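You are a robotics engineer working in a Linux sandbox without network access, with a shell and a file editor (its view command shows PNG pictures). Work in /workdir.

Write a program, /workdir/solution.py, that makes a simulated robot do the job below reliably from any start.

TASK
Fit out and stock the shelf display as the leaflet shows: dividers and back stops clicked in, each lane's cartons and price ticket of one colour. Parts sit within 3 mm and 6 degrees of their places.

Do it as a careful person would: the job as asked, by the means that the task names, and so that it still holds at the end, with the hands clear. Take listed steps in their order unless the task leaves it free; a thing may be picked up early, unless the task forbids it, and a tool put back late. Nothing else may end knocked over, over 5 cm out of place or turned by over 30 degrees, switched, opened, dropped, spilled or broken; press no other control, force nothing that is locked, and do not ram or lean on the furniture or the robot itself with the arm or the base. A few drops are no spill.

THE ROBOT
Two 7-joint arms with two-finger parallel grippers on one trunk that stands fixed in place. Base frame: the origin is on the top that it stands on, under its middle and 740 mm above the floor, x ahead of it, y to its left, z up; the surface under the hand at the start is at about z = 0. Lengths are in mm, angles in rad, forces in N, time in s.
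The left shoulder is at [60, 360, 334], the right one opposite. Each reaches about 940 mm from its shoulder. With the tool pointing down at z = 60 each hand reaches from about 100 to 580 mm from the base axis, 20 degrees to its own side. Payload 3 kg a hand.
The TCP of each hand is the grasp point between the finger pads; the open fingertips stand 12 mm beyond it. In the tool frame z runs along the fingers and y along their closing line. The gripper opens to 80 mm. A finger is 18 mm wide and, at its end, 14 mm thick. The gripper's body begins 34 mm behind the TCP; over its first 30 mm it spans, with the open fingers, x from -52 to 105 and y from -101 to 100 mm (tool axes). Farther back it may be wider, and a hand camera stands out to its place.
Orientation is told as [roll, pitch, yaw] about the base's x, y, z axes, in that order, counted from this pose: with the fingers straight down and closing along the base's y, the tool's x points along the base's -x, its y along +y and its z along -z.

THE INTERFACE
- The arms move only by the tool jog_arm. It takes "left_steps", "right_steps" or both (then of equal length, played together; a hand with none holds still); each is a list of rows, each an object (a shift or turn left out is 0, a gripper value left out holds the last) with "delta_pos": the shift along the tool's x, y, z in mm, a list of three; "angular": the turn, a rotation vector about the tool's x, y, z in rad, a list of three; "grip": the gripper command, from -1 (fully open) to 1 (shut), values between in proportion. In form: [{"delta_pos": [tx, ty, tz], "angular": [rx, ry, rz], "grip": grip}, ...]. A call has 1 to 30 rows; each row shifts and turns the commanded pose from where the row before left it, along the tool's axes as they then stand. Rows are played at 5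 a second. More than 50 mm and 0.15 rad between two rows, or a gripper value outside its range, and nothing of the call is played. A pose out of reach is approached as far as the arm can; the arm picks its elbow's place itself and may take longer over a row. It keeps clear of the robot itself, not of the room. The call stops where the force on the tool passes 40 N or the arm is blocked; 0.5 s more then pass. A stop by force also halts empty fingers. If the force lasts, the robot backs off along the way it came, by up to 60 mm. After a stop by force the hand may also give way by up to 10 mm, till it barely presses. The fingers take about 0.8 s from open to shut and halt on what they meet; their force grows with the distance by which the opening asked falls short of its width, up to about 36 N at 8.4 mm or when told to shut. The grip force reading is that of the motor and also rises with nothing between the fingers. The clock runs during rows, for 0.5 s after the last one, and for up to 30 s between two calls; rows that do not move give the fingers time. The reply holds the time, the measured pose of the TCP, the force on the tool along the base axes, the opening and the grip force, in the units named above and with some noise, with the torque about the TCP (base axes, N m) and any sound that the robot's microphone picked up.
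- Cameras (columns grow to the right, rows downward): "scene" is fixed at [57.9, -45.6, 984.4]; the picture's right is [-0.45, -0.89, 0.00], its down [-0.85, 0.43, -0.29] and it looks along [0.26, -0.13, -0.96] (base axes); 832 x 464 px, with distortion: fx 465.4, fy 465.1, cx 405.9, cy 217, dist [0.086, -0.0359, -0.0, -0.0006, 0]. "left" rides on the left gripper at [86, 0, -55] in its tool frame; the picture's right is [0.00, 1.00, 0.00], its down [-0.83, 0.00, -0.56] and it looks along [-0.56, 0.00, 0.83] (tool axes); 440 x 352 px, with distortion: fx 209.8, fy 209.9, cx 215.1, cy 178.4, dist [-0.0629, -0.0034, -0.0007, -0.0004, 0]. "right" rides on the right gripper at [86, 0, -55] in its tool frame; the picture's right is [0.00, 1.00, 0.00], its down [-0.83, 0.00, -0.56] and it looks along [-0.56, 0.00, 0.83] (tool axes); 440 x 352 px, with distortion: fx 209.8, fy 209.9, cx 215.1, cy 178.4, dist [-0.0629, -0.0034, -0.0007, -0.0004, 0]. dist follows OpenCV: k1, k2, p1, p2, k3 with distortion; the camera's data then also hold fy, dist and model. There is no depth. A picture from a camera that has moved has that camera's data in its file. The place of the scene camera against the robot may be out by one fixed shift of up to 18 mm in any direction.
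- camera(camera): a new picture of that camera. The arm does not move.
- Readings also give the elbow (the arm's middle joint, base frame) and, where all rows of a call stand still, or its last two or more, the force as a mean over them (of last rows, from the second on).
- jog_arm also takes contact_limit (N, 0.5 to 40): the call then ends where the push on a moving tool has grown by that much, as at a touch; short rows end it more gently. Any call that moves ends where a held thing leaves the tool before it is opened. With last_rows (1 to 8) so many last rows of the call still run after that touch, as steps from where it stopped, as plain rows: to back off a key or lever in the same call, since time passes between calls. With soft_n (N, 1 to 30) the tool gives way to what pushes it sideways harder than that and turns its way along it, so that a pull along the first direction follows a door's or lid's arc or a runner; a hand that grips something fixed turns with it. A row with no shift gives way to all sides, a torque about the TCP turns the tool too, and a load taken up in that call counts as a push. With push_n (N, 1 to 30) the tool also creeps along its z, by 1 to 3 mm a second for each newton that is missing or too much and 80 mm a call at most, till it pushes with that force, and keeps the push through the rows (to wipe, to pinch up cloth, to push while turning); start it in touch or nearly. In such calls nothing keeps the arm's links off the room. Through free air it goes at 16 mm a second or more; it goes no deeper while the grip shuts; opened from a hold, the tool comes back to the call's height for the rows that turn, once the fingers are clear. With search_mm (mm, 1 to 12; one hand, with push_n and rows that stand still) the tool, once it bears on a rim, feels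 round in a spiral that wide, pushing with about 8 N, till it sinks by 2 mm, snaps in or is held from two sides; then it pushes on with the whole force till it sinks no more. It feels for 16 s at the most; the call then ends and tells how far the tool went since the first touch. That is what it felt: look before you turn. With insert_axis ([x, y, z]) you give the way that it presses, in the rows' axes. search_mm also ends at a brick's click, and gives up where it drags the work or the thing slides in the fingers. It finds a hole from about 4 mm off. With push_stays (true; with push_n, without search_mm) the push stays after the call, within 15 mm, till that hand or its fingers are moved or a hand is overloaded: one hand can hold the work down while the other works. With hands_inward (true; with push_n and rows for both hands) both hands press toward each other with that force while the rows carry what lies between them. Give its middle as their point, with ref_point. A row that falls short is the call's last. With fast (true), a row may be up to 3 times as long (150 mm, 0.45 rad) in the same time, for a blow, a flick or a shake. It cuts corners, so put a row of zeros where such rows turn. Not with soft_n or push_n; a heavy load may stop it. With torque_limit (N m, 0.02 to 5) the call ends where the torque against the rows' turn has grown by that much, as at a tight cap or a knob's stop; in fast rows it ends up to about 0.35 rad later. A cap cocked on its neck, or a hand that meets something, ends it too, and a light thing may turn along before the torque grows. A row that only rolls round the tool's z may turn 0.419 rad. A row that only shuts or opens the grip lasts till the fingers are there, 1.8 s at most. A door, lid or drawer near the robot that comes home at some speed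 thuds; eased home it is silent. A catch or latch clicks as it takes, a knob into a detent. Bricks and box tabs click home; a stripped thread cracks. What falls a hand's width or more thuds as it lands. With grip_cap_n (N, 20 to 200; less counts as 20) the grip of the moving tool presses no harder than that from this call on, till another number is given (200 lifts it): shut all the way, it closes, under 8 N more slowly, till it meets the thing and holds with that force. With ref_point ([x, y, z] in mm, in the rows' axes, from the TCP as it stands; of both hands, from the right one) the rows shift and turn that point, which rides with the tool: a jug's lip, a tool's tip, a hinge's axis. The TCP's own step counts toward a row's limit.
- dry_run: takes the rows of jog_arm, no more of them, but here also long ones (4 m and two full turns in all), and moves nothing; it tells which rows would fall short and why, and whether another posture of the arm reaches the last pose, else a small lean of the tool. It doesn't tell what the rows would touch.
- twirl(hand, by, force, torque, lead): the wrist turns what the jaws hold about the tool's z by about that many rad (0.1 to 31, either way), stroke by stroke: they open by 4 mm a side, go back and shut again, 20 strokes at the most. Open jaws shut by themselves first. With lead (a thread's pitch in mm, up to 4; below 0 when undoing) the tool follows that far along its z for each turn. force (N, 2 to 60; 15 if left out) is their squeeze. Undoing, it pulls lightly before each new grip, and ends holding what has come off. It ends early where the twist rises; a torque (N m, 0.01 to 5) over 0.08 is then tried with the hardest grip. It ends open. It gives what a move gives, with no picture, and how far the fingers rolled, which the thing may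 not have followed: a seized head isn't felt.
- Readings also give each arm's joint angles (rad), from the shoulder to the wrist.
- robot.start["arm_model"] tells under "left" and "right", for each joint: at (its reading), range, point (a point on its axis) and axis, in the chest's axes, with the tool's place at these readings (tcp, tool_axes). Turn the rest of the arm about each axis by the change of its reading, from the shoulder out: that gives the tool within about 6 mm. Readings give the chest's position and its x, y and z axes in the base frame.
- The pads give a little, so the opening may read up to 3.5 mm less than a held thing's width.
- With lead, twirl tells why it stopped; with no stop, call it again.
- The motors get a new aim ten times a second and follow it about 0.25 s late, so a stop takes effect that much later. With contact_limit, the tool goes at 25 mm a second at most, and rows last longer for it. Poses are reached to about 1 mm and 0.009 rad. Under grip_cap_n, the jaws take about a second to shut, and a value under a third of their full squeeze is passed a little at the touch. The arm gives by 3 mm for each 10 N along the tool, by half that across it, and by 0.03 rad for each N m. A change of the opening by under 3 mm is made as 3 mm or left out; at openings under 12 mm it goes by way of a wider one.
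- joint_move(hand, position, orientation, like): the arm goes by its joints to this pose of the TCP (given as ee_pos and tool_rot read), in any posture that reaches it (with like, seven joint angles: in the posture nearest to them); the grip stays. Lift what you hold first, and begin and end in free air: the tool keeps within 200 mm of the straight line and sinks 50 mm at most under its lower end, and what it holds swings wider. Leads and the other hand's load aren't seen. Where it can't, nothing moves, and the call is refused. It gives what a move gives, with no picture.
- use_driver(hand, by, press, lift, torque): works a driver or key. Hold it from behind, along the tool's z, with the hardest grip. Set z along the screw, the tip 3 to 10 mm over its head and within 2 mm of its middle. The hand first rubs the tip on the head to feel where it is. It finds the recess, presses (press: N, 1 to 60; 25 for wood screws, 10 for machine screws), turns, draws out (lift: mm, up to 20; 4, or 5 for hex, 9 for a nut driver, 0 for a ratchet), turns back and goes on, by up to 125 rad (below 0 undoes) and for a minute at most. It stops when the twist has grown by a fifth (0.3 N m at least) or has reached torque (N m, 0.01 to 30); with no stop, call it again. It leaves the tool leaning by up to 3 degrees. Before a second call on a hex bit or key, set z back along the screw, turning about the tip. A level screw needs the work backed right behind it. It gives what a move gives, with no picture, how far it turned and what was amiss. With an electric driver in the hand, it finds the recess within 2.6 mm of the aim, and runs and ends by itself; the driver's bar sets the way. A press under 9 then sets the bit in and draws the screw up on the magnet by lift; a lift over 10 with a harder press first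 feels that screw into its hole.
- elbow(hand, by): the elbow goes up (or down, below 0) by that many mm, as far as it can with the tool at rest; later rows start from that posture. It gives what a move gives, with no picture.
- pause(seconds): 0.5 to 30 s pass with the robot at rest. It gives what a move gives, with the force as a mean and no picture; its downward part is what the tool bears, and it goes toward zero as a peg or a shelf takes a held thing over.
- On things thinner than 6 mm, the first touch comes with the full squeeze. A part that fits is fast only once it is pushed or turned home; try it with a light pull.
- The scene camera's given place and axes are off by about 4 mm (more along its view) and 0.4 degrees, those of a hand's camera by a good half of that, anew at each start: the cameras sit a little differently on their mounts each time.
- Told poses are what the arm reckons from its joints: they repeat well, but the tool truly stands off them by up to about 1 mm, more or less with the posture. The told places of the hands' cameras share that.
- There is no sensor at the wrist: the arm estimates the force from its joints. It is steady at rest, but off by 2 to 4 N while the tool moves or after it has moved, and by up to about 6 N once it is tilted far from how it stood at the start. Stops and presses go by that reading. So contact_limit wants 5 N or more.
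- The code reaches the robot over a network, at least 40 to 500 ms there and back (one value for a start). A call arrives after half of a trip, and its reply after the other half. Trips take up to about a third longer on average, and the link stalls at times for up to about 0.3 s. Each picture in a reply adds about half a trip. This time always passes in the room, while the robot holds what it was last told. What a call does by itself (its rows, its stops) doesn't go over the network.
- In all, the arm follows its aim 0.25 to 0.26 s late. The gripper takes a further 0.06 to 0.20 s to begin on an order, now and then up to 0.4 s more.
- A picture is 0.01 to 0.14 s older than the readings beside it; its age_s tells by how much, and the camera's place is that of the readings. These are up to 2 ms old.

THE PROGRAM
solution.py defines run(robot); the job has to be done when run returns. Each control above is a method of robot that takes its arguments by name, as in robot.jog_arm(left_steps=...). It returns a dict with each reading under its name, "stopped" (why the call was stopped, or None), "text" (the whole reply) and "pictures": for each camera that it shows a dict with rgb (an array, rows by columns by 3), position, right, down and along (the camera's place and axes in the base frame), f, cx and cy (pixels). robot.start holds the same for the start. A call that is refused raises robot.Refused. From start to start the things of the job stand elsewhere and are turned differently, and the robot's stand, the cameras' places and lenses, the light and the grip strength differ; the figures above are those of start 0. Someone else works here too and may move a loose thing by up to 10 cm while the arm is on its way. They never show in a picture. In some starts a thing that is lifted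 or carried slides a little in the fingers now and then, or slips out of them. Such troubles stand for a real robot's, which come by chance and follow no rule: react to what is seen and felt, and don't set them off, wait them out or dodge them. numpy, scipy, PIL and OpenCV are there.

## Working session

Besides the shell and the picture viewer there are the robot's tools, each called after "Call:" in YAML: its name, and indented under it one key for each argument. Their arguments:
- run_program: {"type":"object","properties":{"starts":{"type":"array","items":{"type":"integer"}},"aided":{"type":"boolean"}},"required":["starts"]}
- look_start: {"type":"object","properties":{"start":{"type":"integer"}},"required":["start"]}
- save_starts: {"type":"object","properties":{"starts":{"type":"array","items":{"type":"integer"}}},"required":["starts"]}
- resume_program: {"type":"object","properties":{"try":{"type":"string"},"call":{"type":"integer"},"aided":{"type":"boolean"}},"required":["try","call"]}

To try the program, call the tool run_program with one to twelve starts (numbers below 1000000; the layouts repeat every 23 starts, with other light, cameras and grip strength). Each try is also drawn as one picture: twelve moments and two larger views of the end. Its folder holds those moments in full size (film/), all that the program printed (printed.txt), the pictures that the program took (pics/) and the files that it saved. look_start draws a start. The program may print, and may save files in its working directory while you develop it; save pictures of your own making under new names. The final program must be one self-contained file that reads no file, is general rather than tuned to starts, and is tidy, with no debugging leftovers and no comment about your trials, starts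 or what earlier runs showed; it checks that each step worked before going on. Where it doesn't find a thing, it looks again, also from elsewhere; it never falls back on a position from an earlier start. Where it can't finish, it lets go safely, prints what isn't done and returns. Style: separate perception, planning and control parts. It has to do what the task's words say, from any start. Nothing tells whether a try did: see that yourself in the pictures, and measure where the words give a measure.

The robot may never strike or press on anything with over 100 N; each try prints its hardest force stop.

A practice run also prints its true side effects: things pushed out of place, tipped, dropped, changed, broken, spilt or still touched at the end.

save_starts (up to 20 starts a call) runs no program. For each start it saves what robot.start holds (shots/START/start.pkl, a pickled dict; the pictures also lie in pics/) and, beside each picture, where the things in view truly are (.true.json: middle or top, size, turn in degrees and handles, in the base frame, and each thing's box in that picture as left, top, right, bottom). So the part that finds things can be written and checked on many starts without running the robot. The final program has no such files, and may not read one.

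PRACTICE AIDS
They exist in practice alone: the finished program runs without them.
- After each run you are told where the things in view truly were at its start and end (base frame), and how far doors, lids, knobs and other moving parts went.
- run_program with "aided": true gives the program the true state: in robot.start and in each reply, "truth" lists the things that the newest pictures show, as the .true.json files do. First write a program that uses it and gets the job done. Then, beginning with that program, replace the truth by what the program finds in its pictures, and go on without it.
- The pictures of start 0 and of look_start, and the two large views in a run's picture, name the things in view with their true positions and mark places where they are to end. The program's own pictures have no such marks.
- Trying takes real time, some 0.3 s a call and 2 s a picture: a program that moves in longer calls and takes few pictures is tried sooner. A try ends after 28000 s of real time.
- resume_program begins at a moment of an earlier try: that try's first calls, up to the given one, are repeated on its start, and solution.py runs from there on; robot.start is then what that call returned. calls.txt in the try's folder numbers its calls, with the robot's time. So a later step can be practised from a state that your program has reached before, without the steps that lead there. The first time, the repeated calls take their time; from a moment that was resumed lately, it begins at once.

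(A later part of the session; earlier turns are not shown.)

```bash
cd /workdir; sed -n 120,278p src/e_finding.py; sed -n 1,45p src/c_edges.py
```

```text
def silhouette(view, boxes):
    """The boxes' shape in the picture, with a margin, and the pixel at which it begins."""
    corners = boxes.corners()
    pixels = np.clip(view.pixels(corners).reshape(-1, 2), -150, 600)
    origin = np.floor(pixels.min(0)).astype(int) - 3
    shape = np.zeros(np.ceil(pixels.max(0) - origin + 4).astype(int)[::-1], np.float32)
    for outline in corners:
        view.paint(shape, outline, 1.0, origin)
    return shape, origin


def rough_poses(view, kind, colour, rests, floor_at):
    """Rough poses at which the kind's silhouette fits the picture's patches of a colour."""
    vote, found, pad = view.votes(colour), [], 400
    _, _, stats, centres = cv2.connectedComponentsWithStats((vote > 0.2).astype(np.uint8))
    vote = np.pad(vote, pad)
    for (_, _, width, height, area), centre in zip(stats[1:], centres[1:]):
        trials, reach = [], min(int(max(width, height) / 2) + 2, 90)
        for rest in rests if area > 40 else ():
            middle = apply(rest, kind.middle)[2]
            floor = floor_at(view.at_height(centre, middle))
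            if floor is None:
                continue
            x, y, _ = view.at_height(centre, floor + middle)
            for yaw in np.arange(0, 2 * np.pi / len(kind.likenesses), min(0.262, 8 / kind.size[:2].max())):
                shape, origin = silhouette(view, kind.boxes.at(flat_pose(x, y, yaw, floor) @ rest))
                if area < 0.3 * shape.sum():
                    continue
                rim = 0.7 * (cv2.dilate(shape, np.ones((7, 7), np.uint8)) - shape)
                (left, top), (right, bottom) = origin + pad - reach, origin + pad + reach + shape.shape[::-1]
                score = cv2.matchTemplate(vote[top:bottom, left:right], shape - rim, cv2.TM_CCORR)
                _, best, _, shift = cv2.minMaxLoc(score / (shape.sum() + rim.sum()))
                spot = view.at_height(centre + shift - reach, floor + middle)
                trials.append((best, flat_pose(*spot[:2], yaw, floor) @ rest))
        found += distinct([trial for trial in trials if trial[0] > 0.4], kind, 12, 0.5)[:3]
    return found


def likely_spots(views, colour, ground):
    """Points over the ground, which is a mask on the map, that look this colour from all sides."""
    points = MAP_POINTS[::2, ::2, None] + np.arange(4, 100, 12)[:, None] * Z
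    total, count = np.zeros(points.shape[:3]), np.ones(points.shape[:3])
    over = points[ground[::2, ::2]]
    for view in views:
        seen = view.shows(over)
        total[ground[::2, ::2]] += seen * sampled(view.votes(colour), view.pixels(over))
        count[ground[::2, ::2]] += seen
    score, spots = gaussian_filter(np.maximum(total / count, 0) ** 3, 1.0), []
    while len(spots) < 3 and score.max() > 0.02:
        spots.append(points[np.unravel_index(score.argmax(), score.shape)])
        score[np.linalg.norm((points - spots[-1])[..., :2], axis=-1) < 60] = 0
    return spots


def tumbled_poses(views, kind, colour, spot, solid):
    """Rough poses near a spot, at any tilt, in which a part covers the most of its colour and keeps out of the solid."""
    def cover(middles, turns):
        points, normals = middles[:, None] + skin @ turns.transpose(0, 2, 1), areas @ turns.transpose(0, 2, 1)
        shown = sum(np.maximum(normals @ unit(view.eye - spot), 0) * sampled(vote, view.pixels(points))
                    for view, vote in zip(views, votes))
        return shown.sum(1) - len(views) * ramp(solid.distance(points).min(-1), -1, -6) @ np.linalg.norm(areas, axis=1)

    views = sorted(views, key=lambda view: (not view.shows(spot[None])[0], np.linalg.norm(view.eye - spot)))[:4]
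    votes, rng, size = [view.votes(colour) for view in views], np.random.default_rng(0), kind.size.max()
    solid = solid[np.argsort(solid.distance(spot))[:12]]
    skin, areas = kind.boxes.at(pose(-kind.middle)).skin(1.3 * np.sqrt(size))
    middles, turns = spot + rng.normal(0, size / 6, (1000, 3)), Rotation.from_quat(rng.normal(size=(1000, 4))).as_matrix()
    kept, brood = 25, 16
    best = np.argsort(-cover(middles, turns))[:kept]
    for stride in np.geomspace(10, 1, 16):
        steps = rng.normal(0, stride, (kept * brood, 6)) * (np.arange(kept * brood) % brood > 0)[:, None]
        middles = np.repeat(middles[best], brood, 0) + steps[:, :3] / 2
        turns = Rotation.from_rotvec(steps[:, 3:] / 30).as_matrix() @ np.repeat(turns[best], brood, 0)
        covered = cover(middles, turns)
        best = covered.reshape(kept, brood).argmax(1) + brood * np.arange(kept)
    rated = [(covered[k], pose(middles[k], turns[k]) @ pose(-kind.middle)) for k in best]
    return [where for _, where in distinct(rated, kind, 8, 0.3)[:4]]


def distinct(rated, kind, distance, angle):
    """The best of the rated poses, leaving out those near a better one."""
    kept = []
    for score, where in sorted(rated, key=lambda entry: -entry[0]):
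        if all(np.any(np.array(misplacement(kind, where, other)) > (distance, angle)) for _, other in kept):
            kept.append((score, where))
    return kept


def separate(rated, kind):
    """The best of the rated poses, leaving out those at which the part would overlap a better one."""
    kept = []
    for score, where in sorted(rated, key=lambda entry: -entry[0]):
        if kind.boxes.at(where).gap(Boxes.joined(kind.boxes.at(other) for _, other in kept)) > -2:
            kept.append((score, where))
    return kept


def misplacement(kind, a, b):
    """Distance between the middles of two poses of a part, and the least angle between them."""
    cosine = max((np.trace(a[:3, :3].T @ (b @ like)[:3, :3]) - 1) / 2 for like in kind.likenesses)
    return np.linalg.norm(apply(a, kind.middle) - apply(b, kind.middle)), np.arccos(np.clip(cosine, -1, 1))


def agreement(views, kind, colour, where, others):
    """How well the pictures' colours bear out a part at a pose: from -1 to 1.

    Only a ticket's narrow border is coloured; allowance is made for its blurring into the bench."""
    (x, _, z), (half, low, high) = kind.skin[0].T, TICKET_PANEL
    coloured = (np.abs(x) > half) | (z < low) | (z > high) | (kind is not TICKET)
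    points, areas = apply(where, kind.skin[0][coloured]), kind.skin[1][coloured] @ where[:3, :3].T
    total = weight = 0.0
    for view in views:
        rays = view.eye - points
        sizes = (areas * rays).sum(1) / np.linalg.norm(rays, axis=1) ** 3
        seen = sizes > 0
        seen[seen] = view.shows(points[seen], others + kind.boxes.at(where))
        if seen.any():
            votes = sampled(view.votes(colour), view.pixels(points[seen]))
            total, weight = total + votes @ sizes[seen], weight + np.maximum(np.abs(votes), 0.4) @ sizes[seen]
    return min((total + 0.4 * weight * (kind is TICKET)) / max(weight, 1e-3), 1.0)


def print_lead(views, kind, colour, where, others):
    """By how much the print on a part bears out its pose rather than the same pose upside down."""
    (width, depth, height), (low, high, patch) = kind.size, kind.heading
    levels = np.arange(1.5, height - 1)
    face = grid_of(np.arange(2.5 - width / 2, width / 2 - 2), [0.0], levels)
    total, weight = 0.0, 50.0
    for view, side in itertools.product(views, (-1, 1)):
        points = apply(where, face + side * depth / 2 * Y)
        ray = view.eye - points.mean(0)
        facing = side * where[:3, 1] @ unit(ray)
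        if facing > 0.25:
            seen = view.shows(points, others).reshape(-1, len(levels))
            purity = np.log(sampled(view.smooth, view.pixels(points)) + 12) @ CUE[colour][:3]
            ink = cv2.morphologyEx(purity.reshape(seen.shape), cv2.MORPH_BLACKHAT, np.ones((patch, patch)))
            sharpness = min(facing * view.focal[0] / np.linalg.norm(ray), 1.0) ** 2
            counted = sharpness * (seen & seen[:, ::-1] & (low <= levels) & (levels <= high))
            total, weight = total + (counted * (ink - ink[:, ::-1])).sum(), weight + counted.sum()
    return total / weight


def find_loose(views, kind, colour, rests, floor_at, others):
    """Scores and poses of the parts of one kind and colour that the pictures show, the surest first."""
    rough = [entry for view in views for entry in rough_poses(view, kind, colour, rests, floor_at)]
    rated = []
    for _, guess in distinct(rough, kind, 9, 0.3)[:24]:
        if agreement(views, kind, colour, guess, others) > 0.2:
            found = fit(kind.edges[colour], kind.boxes, guess, views, (8, 8, 8 / kind.size[:2].max()), others=others)
            rated.append((found.match * agreement(views, kind, colour, found.pose, others), found.pose))
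    return separate(rated, kind)


def holder_model(holder):
    """The edges and boxes of a holder that is still full."""
    edges = Edges.joined(kind.edges[kind.colours[0]].at(where) for kind, where in holder.stands if kind is not TICKET)
    return edges, Boxes.joined([holder.boxes] + [kind.boxes.at(where) for kind, where in holder.stands if kind is not FENCE])




# =============================================================================
# PERCEPTION: pictures, and fitting edge models to them
# =============================================================================

# Cues say how the inside of an edge differs from its outside, as weights on log R, G, B; the fourth number says
# how much an edge counts that differs in some other way.
CUE = {"dark": (-0.33, -0.34, -0.33, 0), "light": (0.33, 0.34, 0.33, 0), "grey": (-1.0, 0.0, 1.0, 0),
       "white": (-0.3, 0.3, 0.9, 0), "shaded": (-0.3, 0.3, 0.9, 0.8), "purple": (0.5, -1.5, 1.0, 0),
       "blue": (-1.0, 0.0, 1.0, 0), "green": (-1.0, 1.4, -0.4, 0), "orange": (1.5, -1.0, -0.5, 0),
       "yellow": (0.2, 0.8, -1.0, 0)}
PROFILE_STEP = 0.5
ENOUGH_EDGES = 30
PALM_SLOPE = 0.71  # in a hand's picture the palm begins this many focal lengths below the centre


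class Edges:
    """Points on a model's edges, with the normals of the two faces that meet there.

    An edge is looked for where it is the model's outline; a crease also where it borders a face that looks up.
    The edge of something printed has opposite normals, like that of a sheet."""

    FIELDS = ("point", "along", "first", "second", "cue", "crease")

    def __init__(self, point, along, first, second, cue, crease):
        self.point, self.along, self.first, self.second = point, along, first, second
        self.cue, self.crease = cue, crease

    @staticmethod
    def line(a, b, first, second, cue, step=2.5, crease=False, inset=1.0):
        a, b = np.array(a, float), np.array(b, float)
        length = np.linalg.norm(b - a)
        count = max(1, int(round(length / step)))
        share = (inset + (np.arange(count) + 0.5) / count * (length - 2 * inset)) / length
        same = [np.tile(np.asarray(v, float), (count, 1)) for v in (unit(b - a), unit(first), unit(second), CUE[cue])]
        return Edges(a + share[:, None] * (b - a), *same, np.full(count, crease))

    @staticmethod
    def prism(profile, half_width, cue, step=2.5):
        """A counter-clockwise (y, z) profile drawn out along x."""
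        profile = np.array(profile, float)
        sides = np.roll(profile, -1, 0) - profile
        normals = unit(np.stack([0 * sides[:, 0], sides[:, 1], -sides[:, 0]], 1))
        lines = []
```

```bash
cd /workdir; cat > /tmp/a.py <<'E'
exec(open('dev/load.py').read())
R=Run((48,70))
for a,b in ((4,20),(27,37)):
    V=[R.view(c) for c in R.calls(a,b)][-4:]; W=R.place(20); w=Watch(W); w.locate_board(BASE,V,8.0)
    T=[p for p in W.parts if p.kind is TICKET and p.colour!='blue']; W2=W.without(T); w=Watch(W2)
    print([ (t['centre'],t['tilt']) for t in V[0].truth if 'ticket' in t['name']])
    colour='orange';kind=TICKET
    alike=Boxes.joined(part.boxes() for part in W2.parts if part.colour == colour).grown(2.0)
    M=[v.without(alike) for v in V]
    for s,where in find_loose(M,kind,colour,kind.rests,W2.floor_at,W2.things())[:4]:
        r=w.review(Part(kind,colour,where),V); print('flat',P(where),P(r.pose),round(r.match,2),r.seen,round(r.tint,2),round(r.score,2))
    for spot in likely_spots(M,colour,W2.is_open_ground(MAP_POINTS)):
        print('spot',spot)
        for where in tumbled_poses(M,kind,colour,spot,W2.solid()):
            r=w.review(Part(kind,colour,where),V); print('  ',P(where),P(r.pose),round(r.match,2),r.seen,round(r.tint,2),round(r.score,2))
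    true=R.place(100); q=[p for p in true.parts if p.name=='orange ticket'][0]
    r=w.locate(q,V,3,True); print('true',P(r.pose),round(r.match,2),r.seen,round(r.tint,2),round(r.score,2))
    if a==4:
        ims=[cropat(v,q.middle(),r=45,sc=3,trs=[Traces(v,q.edges.at(r.pose),W2.things()+kind.boxes.at(r.pose),3)]) for v in V]
        for v in M:
            u=copy.copy(v); u.rgb=np.repeat(((v.votes(colour)+1)*100)[...,None],3,-1); ims.append(cropat(u,q.middle(),r=45,sc=3))
        save(ims,4)
E
time python3 /tmp/a.py
```

```text
[([419.0, -67.0, 22.0], 0), ([350.0, -43.0, 5.0], 76), ([283.0, -40.0, 5.0], 103)]
flat [350.3 -33.7   0.   -1.3   0. ] [350.5 -33.8   0.   -1.6   0. ] 0.23 392 0.55 0.2
spot [720. 108.  40.]
   [ 694.9  109.    47.6 -124.1   90.8] [ 695.   108.8   47.6 -124.3   90.8] 0.62 29 0.03 0.01
   [700.7 114.9  43.4  53.3  90.2] [700.7 114.7  43.4  53.5  90.2] 0.62 30 0.06 0.02
   [ 723.9   96.2   44.9 -152.1  102.1] [ 724.1   96.2   44.9 -152.   102.1] 0.29 26 0.2 0.04
   [ 730.7  104.7   42.1 -156.7  105.4] [ 730.6  104.7   42.1 -156.7  105.4] 0.23 22 0.19 0.02
true [351.3 -27.9   1.8  -2.9  75.7] 0.55 453 0.51 0.49
[([419.0, -67.0, 22.0], 0), ([350.0, -43.0, 5.0], 76), ([283.0, -40.0, 5.0], 103)]
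spot [368. -28.   4.]
   [350.1 -26.2   1.   -1.2  28.4] [350.  -28.4   2.7  -3.   44.6] 0.47 455 0.58 0.41
   [352.7 -24.8   5.6 169.   33.8] [352.2 -25.2  12.2 166.6  52.4] 0.47 443 0.39 0.32
   [358.4 -41.4  29.1 170.9 142.1] [351.7 -26.2   8.  -11.6  56.6] 0.49 468 0.47 0.41
   [ 355.8  -23.7   12.3 -178.4   26.5] [342.6 -45.   34.9  -0.2 155.3] 0.3 341 -0.17 0.0
true [350.6 -27.1   2.3  -2.4  75.4] 0.58 433 0.48 0.49
real	0m21.519s
user	0m22.691s
sys	0m0.257s
```

View /tmp/v.png

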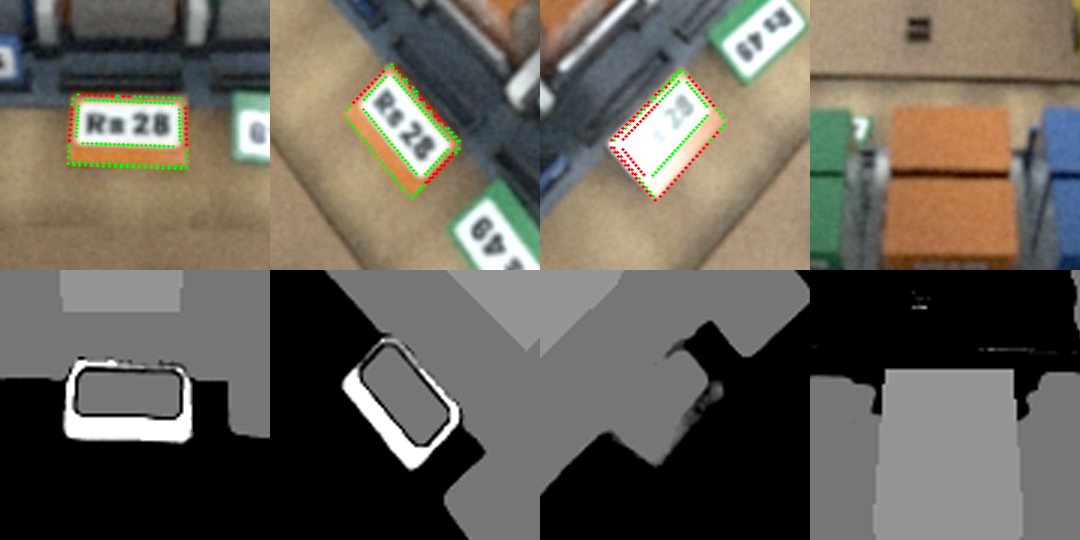

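```bash
cd /workdir; cat dev/evalcases.py; cat dev/ev.sh; ls dev/cases | tr '\n' ' '; cat dev/mkcases.py | head -30; cat > /tmp/e.py <<'E'
exec(open('dev/sub.py').read())
sub('c_edges.py','''    def share_at(self, colour, points):
''','''    def filled(self, colour):
        """The same view with each patch of a colour filled out to its hull, as a ticket is within its narrow border."""
        votes, square, filled = self.votes(colour), np.ones((3, 3)), copy.copy(self)
        patches = cv2.dilate((votes > 0.3).astype(np.uint8), square)
        for outline in cv2.findContours(patches, cv2.RETR_EXTERNAL, cv2.CHAIN_APPROX_SIMPLE)[0]:
            cv2.fillConvexPoly(patches, cv2.convexHull(outline), 1)
        filled._votes = {colour: np.maximum(votes, 2 * cv2.erode(patches, square).astype(np.float32) - 1)}
        return filled

    def share_at(self, colour, points):
''')
sub('e_zwatch.py','''        flat = [where for _, where in find_loose(masked''','''        masked = [view.filled(colour) for view in masked] if kind is TICKET else masked
        flat = [where for _, where in find_loose(masked''')
E
python3 /tmp/e.py; sed -i 's/M=\[v.without(alike) for v in V\]/M=[v.without(alike).filled(colour) for v in V]/' /tmp/a.py; python3 /tmp/a.py
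```

```text
exec(open('/workdir/dev/load.py').read())
import os,resource
resource.setrlimit(resource.RLIMIT_AS,(1400<<20,1400<<20))
names=sorted((os.path.basename(f)[:-4] for f in glob.glob('/workdir/dev/cases/*.pkl')),key=lambda n:[int(x) for x in n.split('_')])
if len(sys.argv)>2: names=[n for n in names if n in sys.argv[2:] or n[3:] in sys.argv[2:]]
out={}
for n in names[int(sys.argv[1])::2]:
    W,V,p,odd,T=case(n)
    if not V: continue
    DEBUG=[]; before={q:(q.pose,q.seat,q in W.lost) for q in W.parts+W.lost}
    t0=time.process_time(); Watch(W).update(V,p); dt=time.process_time()-t0
    def td(kind,where):
        c=[(np.linalg.norm(apply(where,kind.middle)-t['centre']),t['tilt']) for t in T if TN[kind.name] in t['name']]
        return min(c or [(999,0)])
    ch=[]
    for q,o in before.items():
        if q in W.lost: ch.append(f"{q.name}:{'still ' if o[2] else 'NEW '}lost")
        elif o[2] or q.seat is not o[1] or differ(q.kind,q.pose,o[0],3,.1):
            d,ti=td(q.kind,q.pose); ch.append(f"{q.name}:{'found' if o[2] else 'UNSEAT' if o[1] and not q.seat else 'moved'}{'+seat' if q.seat else ''} d{d:.0f} t{P(q.pose)[4]:.0f}/{ti}")
    left=[f'{k.name}@{ti}' for k,c,ti,_ in odd if min([np.linalg.norm(q.middle()-c) for q in W.parts if q.kind is k] or [999])>6]
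    out[n]=dict(line=f"{n[3:]} v{len(V)} {dt:.0f}s {'; '.join(ch)} {'LEFT '+' '.join(left) if left else ''}",
       dbg=[(k.name,c,f.match,f.seen,a,g,bool(o),*td(k,f.pose),P(f.pose)) for k,c,f,a,g,o in DEBUG])
    print(out[n]['line'].replace('back stop','stop'),resource.getrusage(0).ru_maxrss//1024,file=open(f'/tmp/evp{sys.argv[1]}.txt','a'),flush=True)
pickle.dump(out,open(f'/tmp/ev{sys.argv[1]}.pkl','wb'))
#!/bin/bash
cd /workdir; export OMP_NUM_THREADS=1
python3 dev/evalcases.py 0 "$@" & (sleep 1; python3 dev/evalcases.py 1 "$@"); wait
python3 - <<'E'
import pickle
o={**pickle.load(open('/tmp/ev0.pkl','rb')),**pickle.load(open('/tmp/ev1.pkl','rb'))}
for n in sorted(o,key=lambda n:[int(x) for x in n.split('_')]): print(o[n]['line'].replace('back stop','stop'))
E
28_0_344.pkl 28_0_430.pkl 28_0_680.pkl 28_0_702.pkl 28_0_743.pkl 28_0_820.pkl 28_0_865.pkl 28_10_1004.pkl 28_10_1017.pkl 28_10_1027.pkl 28_10_173.pkl 28_10_188.pkl 28_10_247.pkl 28_10_307.pkl 28_10_324.pkl 28_10_351.pkl 28_10_766.pkl 28_13_110.pkl 28_13_1198.pkl 28_13_1219.pkl 28_13_1292.pkl 28_13_1305.pkl 28_13_157.pkl 28_13_1604.pkl 28_13_1813.pkl 28_13_1834.pkl 28_13_188.pkl 28_13_2099.pkl 28_13_2122.pkl 28_13_2145.pkl 28_13_2155.pkl 28_13_2171.pkl 28_13_2593.pkl 28_13_2614.pkl 28_13_417.pkl 28_13_427.pkl 28_13_497.pkl 28_13_669.pkl 28_13_691.pkl 28_13_722.pkl 28_13_735.pkl 28_13_763.pkl 28_13_796.pkl 28_13_818.pkl 28_13_858.pkl 28_13_879.pkl 28_14_184.pkl 28_14_402.pkl 28_14_471.pkl 28_14_504.pkl 28_14_687.pkl 28_14_787.pkl 28_14_883.pkl 28_16_1026.pkl 28_16_1053.pkl 28_16_1337.pkl 28_16_1549.pkl 28_16_1568.pkl 28_16_1596.pkl 28_16_1611.pkl 28_16_1630.pkl 28_16_1717.pkl 28_16_1737.pkl 28_16_1789.pkl 28_16_2045.pkl 28_16_2066.pkl 28_16_2156.pkl 28_16_2248.pkl 28_16_2267.pkl 28_16_2364.pkl 28_16_2383.pkl 28_16_2443.pkl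 28_16_664.pkl 28_16_789.pkl 28_16_849.pkl 28_16_955.pkl 28_16_995.pkl 28_1_1278.pkl 28_1_1289.pkl 28_1_1322.pkl 28_1_218.pkl 28_1_496.pkl 28_1_526.pkl 28_1_573.pkl 28_1_591.pkl 28_1_640.pkl 28_1_660.pkl 28_1_827.pkl 28_1_894.pkl 28_1_982.pkl 28_2_1257.pkl 28_2_1266.pkl 28_2_1278.pkl 28_2_1292.pkl 28_2_1537.pkl 28_2_183.pkl 28_2_217.pkl 28_2_248.pkl 28_2_325.pkl 28_2_337.pkl 28_2_365.pkl 28_2_451.pkl 28_2_477.pkl 28_2_671.pkl 28_2_715.pkl 28_2_728.pkl 28_2_742.pkl 28_2_756.pkl 28_2_796.pkl 28_3_1031.pkl 28_3_1048.pkl 28_3_1067.pkl 28_3_1107.pkl 28_3_1139.pkl 28_3_1154.pkl 28_3_1168.pkl 28_3_210.pkl 28_3_284.pkl 28_3_377.pkl 28_3_407.pkl 28_3_487.pkl 28_3_502.pkl 28_3_600.pkl 28_3_805.pkl 28_3_973.pkl 28_3_993.pkl 28_4_123.pkl 28_4_1365.pkl 28_4_169.pkl 28_4_193.pkl 28_4_347.pkl 28_4_380.pkl 28_4_493.pkl 28_4_890.pkl 28_4_965.pkl 28_4_975.pkl 28_5_1009.pkl 28_5_1103.pkl 28_5_1113.pkl 28_5_240.pkl 28_5_465.pkl 28_5_563.pkl 28_5_589.pkl 28_5_763.pkl 28_5_856.pkl 28_5_987.pkl exec(open('/workdir/dev/load.py').read())
import re,os
TN={'divider':'divider','back stop':'stop','fence':'fence','carton':'carton','ticket':'ticket','header':'header'}
def make(run):
    R=Run(run); seen=Counter()
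    for l in R.trace:
        m=re.match(r'\s*(\d+)\s+[\d.]+\s+UPDATE (\d+) \[(.*)\]',l)
        if not m: continue
        call,n=int(m[1]),int(m[2]); point=np.array([float(x) for x in m[3].split()])
        calls=R.calls(0,call)[-n:]; W=R.place(call-1)
        T={}
        for c in calls:
            for t in R.by[c]['truth'] or []: T[t['name'],tuple(np.round(np.array(t['centre'])/2))]=t
        odd=[]
        for t in T.values():
            ks=[k for k,v in TN.items() if v in t['name']]
            if not ks: continue
            d=min([np.linalg.norm(p.middle()-t['centre']) for p in W.parts if p.kind.name==ks[0]] or [999])
            if d>6 and t['centre'][2]<130: odd.append((t['name'],np.round(t['centre']).tolist(),t.get('tilt')))
        key=(tuple(sorted(p.name for p in W.lost)),str(sorted((o[0],tuple(np.round(np.array(o[1])/8))) for o in odd)),n>3,tuple(np.round(point[:2]/10)))
        seen[key]+=1
        if seen[key]>1: continue
        name=f'{run[0]}_{run[1]}_{call}'
        pickle.dump(dict(state=R.st[max(k for k in R.st if k<call)],shots=[R.by[c] for c in calls],first=R.S[:2],point=point,truth=T),open(f'/workdir/dev/cases/{name}.pkl','wb'))
        print(name,n,point[:2],'lost',[p.name for p in W.lost],'odd',odd)
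for a in sys.argv[2:]: make((int(sys.argv[1]),int(a)))
[([419.0, -67.0, 22.0], 0), ([350.0, -43.0, 5.0], 76), ([283.0, -40.0, 5.0], 103)]
flat [351.3 -27.7   1.5  -1.2  90. ] [351.4 -27.6   1.5  -1.5  90. ] 0.45 356 0.74 0.39
spot [344. -44.   4.]
   [349.6 -56.4  10.8 176.3 110.7] [351.4 -28.    1.6  -2.8  74.8] 0.56 453 0.51 0.49
   [351.6 -28.1   0.7 176.7  71.9] [351.3 -27.9   1.7 177.2  75.2] 0.55 453 0.51 0.49
   [353.  -29.2   2.3  -2.3  53.1] [351.3 -28.1   1.4  -2.6  73.6] 0.55 453 0.52 0.49
   [ 346.1  -32.1   -0.2 -163.2   47.9] [351.2 -28.6   0.7 177.8  68.9] 0.52 453 0.57 0.46
spot [720. 108.  40.]
   [ 694.5  109.    48.  -129.1   89.8] [ 694.7  108.6   48.  -128.6   89.8] 0.61 30 0.07 0.03
   [ 721.3   94.4   45.4 -131.8   93. ] [ 721.6   94.1   45.4 -131.4   93. ] 0.57 29 0.29 0.11
   [ 704.3  119.1   38.5 -131.6   83.9] [ 704.6  118.8   38.5 -131.3   83.9] 0.59 28 0.12 0.04
   [713.9 125.3  36.   32.2  79.8] [713.8 125.3  36.   32.3  79.8] 0.33 27 0.08 0.02
true [351.3 -27.9   1.8  -2.9  75.7] 0.55 453 0.51 0.49
[([419.0, -67.0, 22.0], 0), ([350.0, -43.0, 5.0], 76), ([283.0, -40.0, 5.0], 103)]
flat [351.  -27.3   1.5  -1.9  90. ] [351.1 -27.2   1.5  -2.   90. ] 0.5 350 0.87 0.43
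spot [368. -36.   4.]
   [352.8 -24.9  -0.4  -1.2  62.9] [350.8 -27.2   1.8  -2.2  75.9] 0.59 453 0.49 0.51
   [351.  -51.5  13.9  -2.1 116.5] [350.8 -27.1   2.3 177.4  76. ] 0.59 453 0.47 0.49
   [ 352.8  -24.6    1.1 -177.9   79.7] [351.4 -27.3   1.1 179.4  79.7] 0.57 424 0.59 0.5
   [ 353.3  -55.1    6.8 -179.9   97.5] [350.8 -27.1   2.4  -2.6  76.7] 0.59 453 0.47 0.49
true [350.6 -27.1   2.3  -2.4  75.4] 0.58 433 0.48 0.49
```

```bash
cd /workdir && cat dev/build.sh && ls src && wc -l src/*.py && ps aux | grep -c python
```

```text
#!/bin/bash
# build.sh [extra.py ...]  -> development build with tracing
cd /workdir; cat src/*.py dev/trace.py "$@" dev/hook.py > solution.py; python3 -m py_compile solution.py && echo built
a_geometry.py
b_robot.py
c_edges.py
d_models.py
e_finding.py
e_workplace.py
e_zwatch.py
f_motion.py
g_grasps.py
g_routes.py
g_tasks.py
h_rig.py
i_arms.py
k_handler.py
l_job.py
   213 src/a_geometry.py
   144 src/b_robot.py
   345 src/c_edges.py
   221 src/d_models.py
   295 src/e_finding.py
   205 src/e_workplace.py
   239 src/e_zwatch.py
   161 src/f_motion.py
   276 src/g_grasps.py
   250 src/g_routes.py
   217 src/g_tasks.py
   106 src/h_rig.py
   142 src/i_arms.py
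   350 src/k_handler.py
   140 src/l_job.py
  3304 total
2
```

```bash
cd /workdir && cat dev/trace.py dev/hook.py; cat src/l_job.py; cat dev/sb.sh
```

```text
# ---- development tracing (not part of the final program) ----
import pickle as _pk
def _P(T): return np.array([*T[:3,3],np.degrees(yaw_of(T)),np.degrees(np.arccos(min(T[2,2],1)))]).round(1)
def _D(T): return np.array([*T[:3,3],*np.degrees(rotvec_of(T[:3,:3]))]).round(1)
_LOG=open('trace.txt','w'); _J=[None]; _STATES={}
def note(*a):
    r=_J[0].rig.robot if _J[0] else None
    print(f"{r.n:4d} {r.last['t']:6.1f}" if r else '',*a,file=_LOG,flush=True)
_KINDS={k.name:k for k in (DIVIDER,STOP,FENCE,CARTON,TICKET,HEADER)}
_TN={'divider':'divider','back stop':'stop','fence':'fence','carton':'carton','ticket':'ticket','header':'header'}
def _truth(part,where,reach=150):
    T=[t for t in (_J[0].rig.robot.truth or []) if _TN.get(part.kind.name,'base') in t['name']]
    m=apply(where,part.kind.middle)
    if not T: return ''
    t=min(T,key=lambda t:np.linalg.norm(np.array(t['centre'])-m)); d=np.array(t['centre'])-m
    if np.linalg.norm(d)>reach: return ''
    dy=(t['yaw']-np.degrees(yaw_of(where))+90)%180-90
    return f"| true {d.round(1)} dyaw {dy:.0f} tilt {t.get('tilt')}/{np.degrees(np.arccos(min(where[2,2],1))):.0f}"
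def _wrap(cls,name,after=None,before=None):
    f=getattr(cls,name)
    def g(self,*a,**k):
        m=before(self,*a,**k) if before else None
        r=f(self,*a,**k)
        if after: after(self,m,r,*a,**k)
        return r
    setattr(cls,name,g)
def _acc(a): return f"{a.hand} c{a.cost:.1f} w{a.grasp.width:.0f} o{a.opening:.1f} tip{apply(a.grasp.tool,(0,0,12)).round(0)} lean{np.degrees(np.arccos(min(1,-a.tools[-1][2,2]))):.0f} n{len(a.tools)} h{a.height:.0f} q{a.joints[0].round(1)}"
def _state():
    j=_J[0]; d=dict(j.place.__dict__)
    for key in('parts','lost'): d[key]=[(p.kind.name,p.colour,p.pose,SEATS.index(p.seat) if p.seat else None) for p in d[key]]
    for key in('boards','homes'): d[key]={b.name:T for b,T in d[key].items()}
    _STATES[j.rig.robot.n]=dict(place=d,mount=j.rig.mount); _pk.dump(_STATES,open('states.pkl','wb'))
def _carry(self,c,*a):
    _state(); TAG[0]=c.source.part.name
    note(f"CARRY {c.source.part.name} {_P(c.source.where)} -> {_P(c.target.where)} {'seat' if c.target.seat else 'rest'} {'HANDOVER' if c.handover else ''} cost {c.cost:.1f}\n      take {_acc(c.take)}\n      leave {_acc(c.leave)}")
_wrap(Handler,'carry',before=_carry); _wrap(Handler,'drag',before=_carry); _wrap(Handler,'rake',before=_carry)
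_wrap(Job,'__init__',after=lambda s,m,r,*a:_J.__setitem__(0,s))
_wrap(Job,'look_again',before=lambda s,p,*a:(_state(),note('LOOK AGAIN',p.round(),[q.name for q in s.place.lost])))
_wrap(Job,"search",before=lambda s,p:(_state(),note("SEARCH",[q.name for q in s.place.lost])))
_wrap(Watch,"update",before=lambda s,v,p:(_state(),note("  UPDATE",len(v),p.round())))
_wrap(Job,'survey',after=lambda s,m,r:note('SURVEYED',s.place.lanes,len(s.place.parts),_P(s.place.base)))
_wrap(Watch,'locate',before=lambda s,p,*a,**k:p.pose,after=lambda s,m,r,p,v,doubt,*a,**k:(doubt!=4.0 or r.is_gone()) and p in s.place.parts and not _QUIET[0] and note(f"  locate{doubt:.0f}{'F' if k.get('free') else ''} {p.name} {_P(m)[:2]} {_D(inverse(m)@r.pose)} m{r.match:.2f} n{r.seen} t{r.tint:.1f} v{len(v)}",_truth(p,r.pose)))
_QUIET=[0]
def _rev(s,m,r,p,v,*a):
    _QUIET[0]=0
    if p in s.place.parts and (len(v)==1 or r.match<.5 or differ(p.kind,p.pose,r.pose,1.5,.04)): note(f"  review {p.name}{'*'*bool(p.seat)} {_P(p.pose)[:2]} {_D(inverse(p.pose)@r.pose)} m{r.match:.2f} n{r.seen} t{r.tint:.1f} v{len(v)}",_truth(p,r.pose))
_wrap(Watch,'review',before=lambda *a:_QUIET.__setitem__(0,1),after=_rev)
_wrap(Watch,'_find_board',after=lambda s,m,r,b,*a:note('  FIND',b.name,None if r is None else _P(r),_LAST[0]))
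_wrap(Watch,'locate_board',before=lambda s,b,*a:s.place.boards[b],after=lambda s,m,r,b,*a:note('  '+b.name,None if r is None else _D(inverse(m)@r),_LAST[0]))
_wrap(Watch,'locate_held',after=lambda s,m,r,p,h,v,*a:note('  held',_D(r@inverse(h)),_LAST[1:],_truth(p,v.tool@r)))
_wrap(Watch,'locate_offered',after=lambda s,m,r,p,w,*a:note('  offered',_D(inverse(w)@r),_LAST[0],_truth(p,r)))
_wrap(Watch,'update',before=lambda s,*a:{p:(p.pose,p.seat,p in s.place.lost) for p in s.place.parts+s.place.lost},after=lambda s,m,r,*a:[note('  CHANGED',p.name,_P(p.pose),'lost' if p in s.place.lost else 'unseated' if o[1] and not p.seat else '',_truth(p,p.pose)) for p,o in m.items() if (p in s.place.lost)!=o[2] or p.seat is not o[1] or differ(p.kind,p.pose,o[0],3,.1)])
_wrap(Watch,'surprises',after=lambda s,m,r,*a:r and note('  SURPRISE',np.round(r).tolist()))
_wrap(Handler,'leave',before=lambda s,st,a:s.arms.hold.tries and note('  RELEAVE',_P(st.where),_acc(a)))
_wrap(Setback,'__init__',after=lambda s,m,r,*a:(note('SETBACK',a[0]),_SB.append(a[0])))
_fit=fit; _LAST=['','']
def fit(*a,**k):
    r=_fit(*a,**k); _LAST[:]=[f'm{r.match:.2f} n{r.seen}',*_LAST[1:][-3:],round(float(r.match),2)]; return r
_GOAL=[None]
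_wrap(Handler,'_insert',before=lambda s,t,st:_GOAL.__setitem__(0,(t[-1],st)),after=lambda s,m,r,*a:_GOAL.__setitem__(0,None))
def _jog(s,m,r,h,*a,**k):
    st=(s.reply['stopped'] or '').replace('stopped in ','').replace('the force on the tool changed by as much as was asked; the commanded pose now lies on the row\'s line, as far along as the tool got','touch')
    extra=[x for x in s.reply['text'].split('chest axes')[-1].split('\n')[1:] if x.startswith('heard')]
    if _GOAL[0]:
        g,station=_GOAL[0]; e=station.where[:3,:3].T@(s.tool(h)[:3,3]-g[:3,3])
        if e[2]<station.rim+3 or st: note('   ins',e.round(1),s.force(h),{x:y for x,y in k.items() if x in('push_n','search_mm')} or '',st,extra or '')
    elif st or extra: note('   jog',s.tool(h)[:3,3],s.force(h),st,extra or '')
_wrap(Rig,'jog',after=_jog)
_wrap(Rig,'set_fingers',after=lambda s,m,r,h,o,**k:(o==0 or s.reply['stopped']) and note('  shut',s.opening(h),s.reply[h+'_gripper_force'],s.force(h),s.reply['stopped'] or ''))
_print=print
def print(*a,**k):
    if 'file' in k: return _print(*a,**k)
    if str(a[0]).startswith('Not done'): _LEFT.append(a[0])
    if not isinstance(a[0],Setback): note('PRINT',*a)
_LEFT=[]; _SB=[]
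class _Cap(Exception): pass
def _att(s,*a):
    if len(_SB)>_CAP[0]: raise _Cap()
_CAP=[45]
_wrap(Job,'attempt',before=_att)
def restore(job,state):
    d=dict(state['place'])
    for key in('parts','lost'): d[key]=[Part(_KINDS[k],c,T,None if s is None else SEATS[s]) for k,c,T,s in d[key]]
    for key in('boards','homes'): d[key]={b:d[key][b.name] for b in (BASE,RACK,TRAY)}
    job.place.__dict__.update(d); job.rig.mount=state['mount']


import pickle as _pk, time as _tm, traceback as _tb
np.set_printoptions(precision=1,suppress=True,linewidth=170)
class _Rec:
    def __init__(s,r):
        s._r=r; s.start=r.start; s.Refused=r.Refused; s.last=r.start; s.shots=[]; s.n=0; s.log=[]; s.truth=r.start.get('truth')
        if not all(h in (r.start.get('pictures') or {}) for h in HANDS):
            s.start=s.last=dict(r.pause(seconds=0.5)); s.start['pictures']={h:r.camera(camera=h)['pictures'][h] for h in HANDS}; s.n=3
        for h in HANDS: s._keep(h,s.start)
    def _keep(s,c,r):
        d=dict(r['pictures'][c]); d['rgb']=cv2.imencode('.png',d['rgb'])[1]; d.update(cam=c,truth=r.get('truth'),call=s.n,tag=TAG[0],read={k:v for k,v in s.last.items() if k not in('pictures','truth')}); s.shots.append(d)
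    def __getattr__(s,k):
        f=getattr(s._r,k)
        def g(**a):
            try: r=f(**a)
            except s.Refused as e: print('refused',s.n,k,str(e)[:200],np.round(a.get('like',0),2)); raise
            s.n+=1
            if k=='camera': s._keep(a['camera'],r); s.truth=r.get('truth')
            elif k!='dry_run': s.last=r; s.log.append((s.n,k,a,{k:v for k,v in r.items() if k not in('pictures','truth')}))
            return r
        return g
TAG=['']
_run=run
def run(robot):
    rec=_Rec(robot); t0=_tm.time(); c0=_tm.process_time()
    try: _run(rec)
    except _Cap: _print('CAPPED')
    except Exception: _print(_tb.format_exc()[-700:])
    finally:
        _pk.dump(rec.shots,open('shots.pkl','wb')); _pk.dump(rec.log,open('log.pkl','wb')); _print('real %.0f cpu %.0f sim %.0f calls %d setbacks %d open %d mem %d'%(_tm.time()-t0,_tm.process_time()-c0,rec.last['t'],rec.n,len(_SB),len(_LEFT),__import__('resource').getrusage(0).ru_maxrss//1024))


# =============================================================================
# THE JOB
# =============================================================================

MOST_SETBACKS = 24  # for each of the leaflet's steps
MOST_DRAGS = 6
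SWEEPS = np.linspace((950, 1080), (190, 310), 4).T  # where the cameras go, counted from the wall on the right


class Job:
    def __init__(self, robot):
        self.rig, self.place = Rig(robot), Workplace()
        self.arms, self.watch = Arms(self.rig, self.place), Watch(self.place)
        self.handler = Handler(self.arms, self.watch)
        self.drags = 0
        self.turns = itertools.cycle((0.0, 0.6, -0.6))

    def run(self):
        self.survey()
        if self.place.missing():
            print(f"Nothing is done, as this was not found: {', '.join(self.place.missing())}.")
        else:
            self.assemble()

    def survey(self):
        """Finds the kit, from more places if need be, and calibrates the cameras on it."""
        rig, place = self.rig, self.place
        views = [rig.view(hand, rig.robot.start["pictures"][hand]) for hand in HANDS]
        self._calibrate(views, {view.hand: rough_mount(view, rig.told_mount[view.hand]) for view in views}, [])
        place.note_walls(views)
        for hand in HANDS:
            self.arms.rise(hand, TALLEST + 50)
        for columns in SWEEPS:
            views += self.arms.sweep(place.right + columns)
            place.note_walls(views)
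            place.read_survey(views)
            if place.marks():
                self._calibrate(views, rig.mount, place.marks())
                place.read_survey(views)
            if not place.missing() and not place.lost:
                break
        if not place.missing():
            self.watch.note_leaning(views)

    def _calibrate(self, views, mounts, marks):
        self.rig.mount = calibrate(views, mounts, marks, self.place.things() if marks else Boxes())
        for view in views:
            view.mount_at(self.rig.mount[view.hand])

    def assemble(self):
        """Goes through the leaflet's steps, and once more through those that could not be done."""
        for _ in range(2):
            self.take_steps()
        if self.arms.hold:
            self.attempt(self.handler.let_go)
        for hand in HANDS:
            self.attempt(self.arms.park, hand)
        for seat in self.place.open_seats(SEATS):
            print(f"Not done: the {seat.kind.name} at {seat.pose[:2, 3]} on the base.")

    def take_steps(self):
        """Takes the earliest step that is not done, and looks whether what stands loose in the display is still right."""
        place, chances = self.place, [3] * len(STEPS)
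        while due := [k for k, step in enumerate(STEPS) if chances[k] and place.open_seats(step)]:
            step = STEPS[due[0]]
            self.fill(step)
            chances[due[0]] = 0 if place.open_seats(step) else chances[due[0]] - 1
            if not step[0].kind.clicks:
                self.attempt(self.inspect)

    def fill(self, step):
        """Fills the seats of one step."""
        place, setbacks, may_drag, may_search = self.place, 0, True, True
        for _ in range(6 * len(step) + MOST_SETBACKS):
            seats = place.open_seats(step)
            if self.arms.hold:
                way = way_to_leave(place, self.arms.hold) if self.arms.hold.tries < 10 else None
                done = self.attempt(self.handler.leave, *way) if way else self.attempt(self.handler.let_go)
            elif not seats or setbacks >= MOST_SETBACKS:
                return
            else:
                early = early_drag(place) if may_drag and self.drags < MOST_DRAGS else None
                carry = early or next_carry(place, seats) or freeing_drag(place, seats) or rescue(place, seats)
                if carry:
                    done = self.attempt(self.handler.perform, carry)
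                elif may_search:
                    done = self.attempt(self.search, seats)
                else:
                    return
                self.drags += bool(early)
                may_drag, may_search = bool(early) or not done, bool(carry)
            setbacks += not done

    def attempt(self, action, *arguments):
        """Tries an action; after a setback the hands draw back and the cameras look again."""
        try:
            action(*arguments)
            return True
        except Setback as setback:
            print(setback)
            point = setback.point
        for _ in range(3):
            try:
                self.arms.check_hold()
                self.handler.withdraw()
                if point is not None:
                    self.look_again(point, next(self.turns))
                break
            except Setback as setback:
                print(setback)
                point = point if setback.point is None else setback.point
        return False

    def inspect(self):
        """Looks the display over; its fences and tickets show their faces only from low down at its front."""
        base = self.place.base
        front = self.arms.look_round(apply(base, TICKET_ROW * Y), 260, [yaw_of(base) + QUARTER], (0.85, 0.7, 0.55))
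        self.look_again(base[:3, 3], 0.0, *front)

    def look_again(self, point, turn, *views):
        """Looks at a spot from three sides, and over the whole bench if a part is missing there."""
        views = [*views, *self.arms.look_round(point, 290, yaw_of(self.place.base) + turn + SIDES)]
        self.watch.update(views, point)
        if self.place.lost:
            self.watch.update(views + self.arms.sweep(self.place.right + SWEEPS[0]), point)

    def search(self, seats):
        """With no way to go on, looks from nearer and from other sides at the parts needed, and on the boards."""
        place = self.place
        needed = dict.fromkeys(place.lost + [part for seat in seats for part in place.candidates(seat)])
        points = [part.middle() for part in needed] + [where[:3, 3] for where in place.boards.values()]
        for k, point in enumerate(points):
            if place.lost or k < len(needed):
                self.watch.update(self.arms.look_round(point, 230, (1.05, np.pi, -1.05)), point)


def run(robot):
    Job(robot).run()
#!/bin/bash
# sb.sh RUN START [maxlines]
grep -E "SETBACK|CHANGED|FIND|DROP|SEARCH|HANDOVER|Not done" /workdir/runs/$(printf %03d $1)_start$2/trace.txt | sed -E 's/^ *([0-9]+) +[0-9.]+ +/\1 /; s/SETBACK (the )?/! /; s/CHANGED/=/; s/PRINT //; s/([0-9])\.[0-9]?([] ])/\1\2/g; s/ +/ /g; s/\[ /[/g; s/ \]/]/g; s/ -> .*HANDOVER.*/ HO/; s/ on the base.//' | sed "s, | true, T,; s, dyaw,,; s, tilt,,; s,; the commanded.*,," | grep -v "Not done" | awk '/slipped/ && d {d=0; next} {d=/DROP/; print}' | awk '{k=$0; sub(/^[0-9]+ /,"",k); if (k==p) n++; else {if(n) printf " x%d",n+1; n=0; printf "\n%s",$0}; p=k} END{print ""}' | head -${3:-40}
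```

```bash
cd /workdir && dev/build.sh && rm -rf /tmp/src049 && cp -r src /tmp/src049 && df -h /workdir | tail -1
```

```text
built
/dev/vda        252G  8.7G   73G  11% /
```

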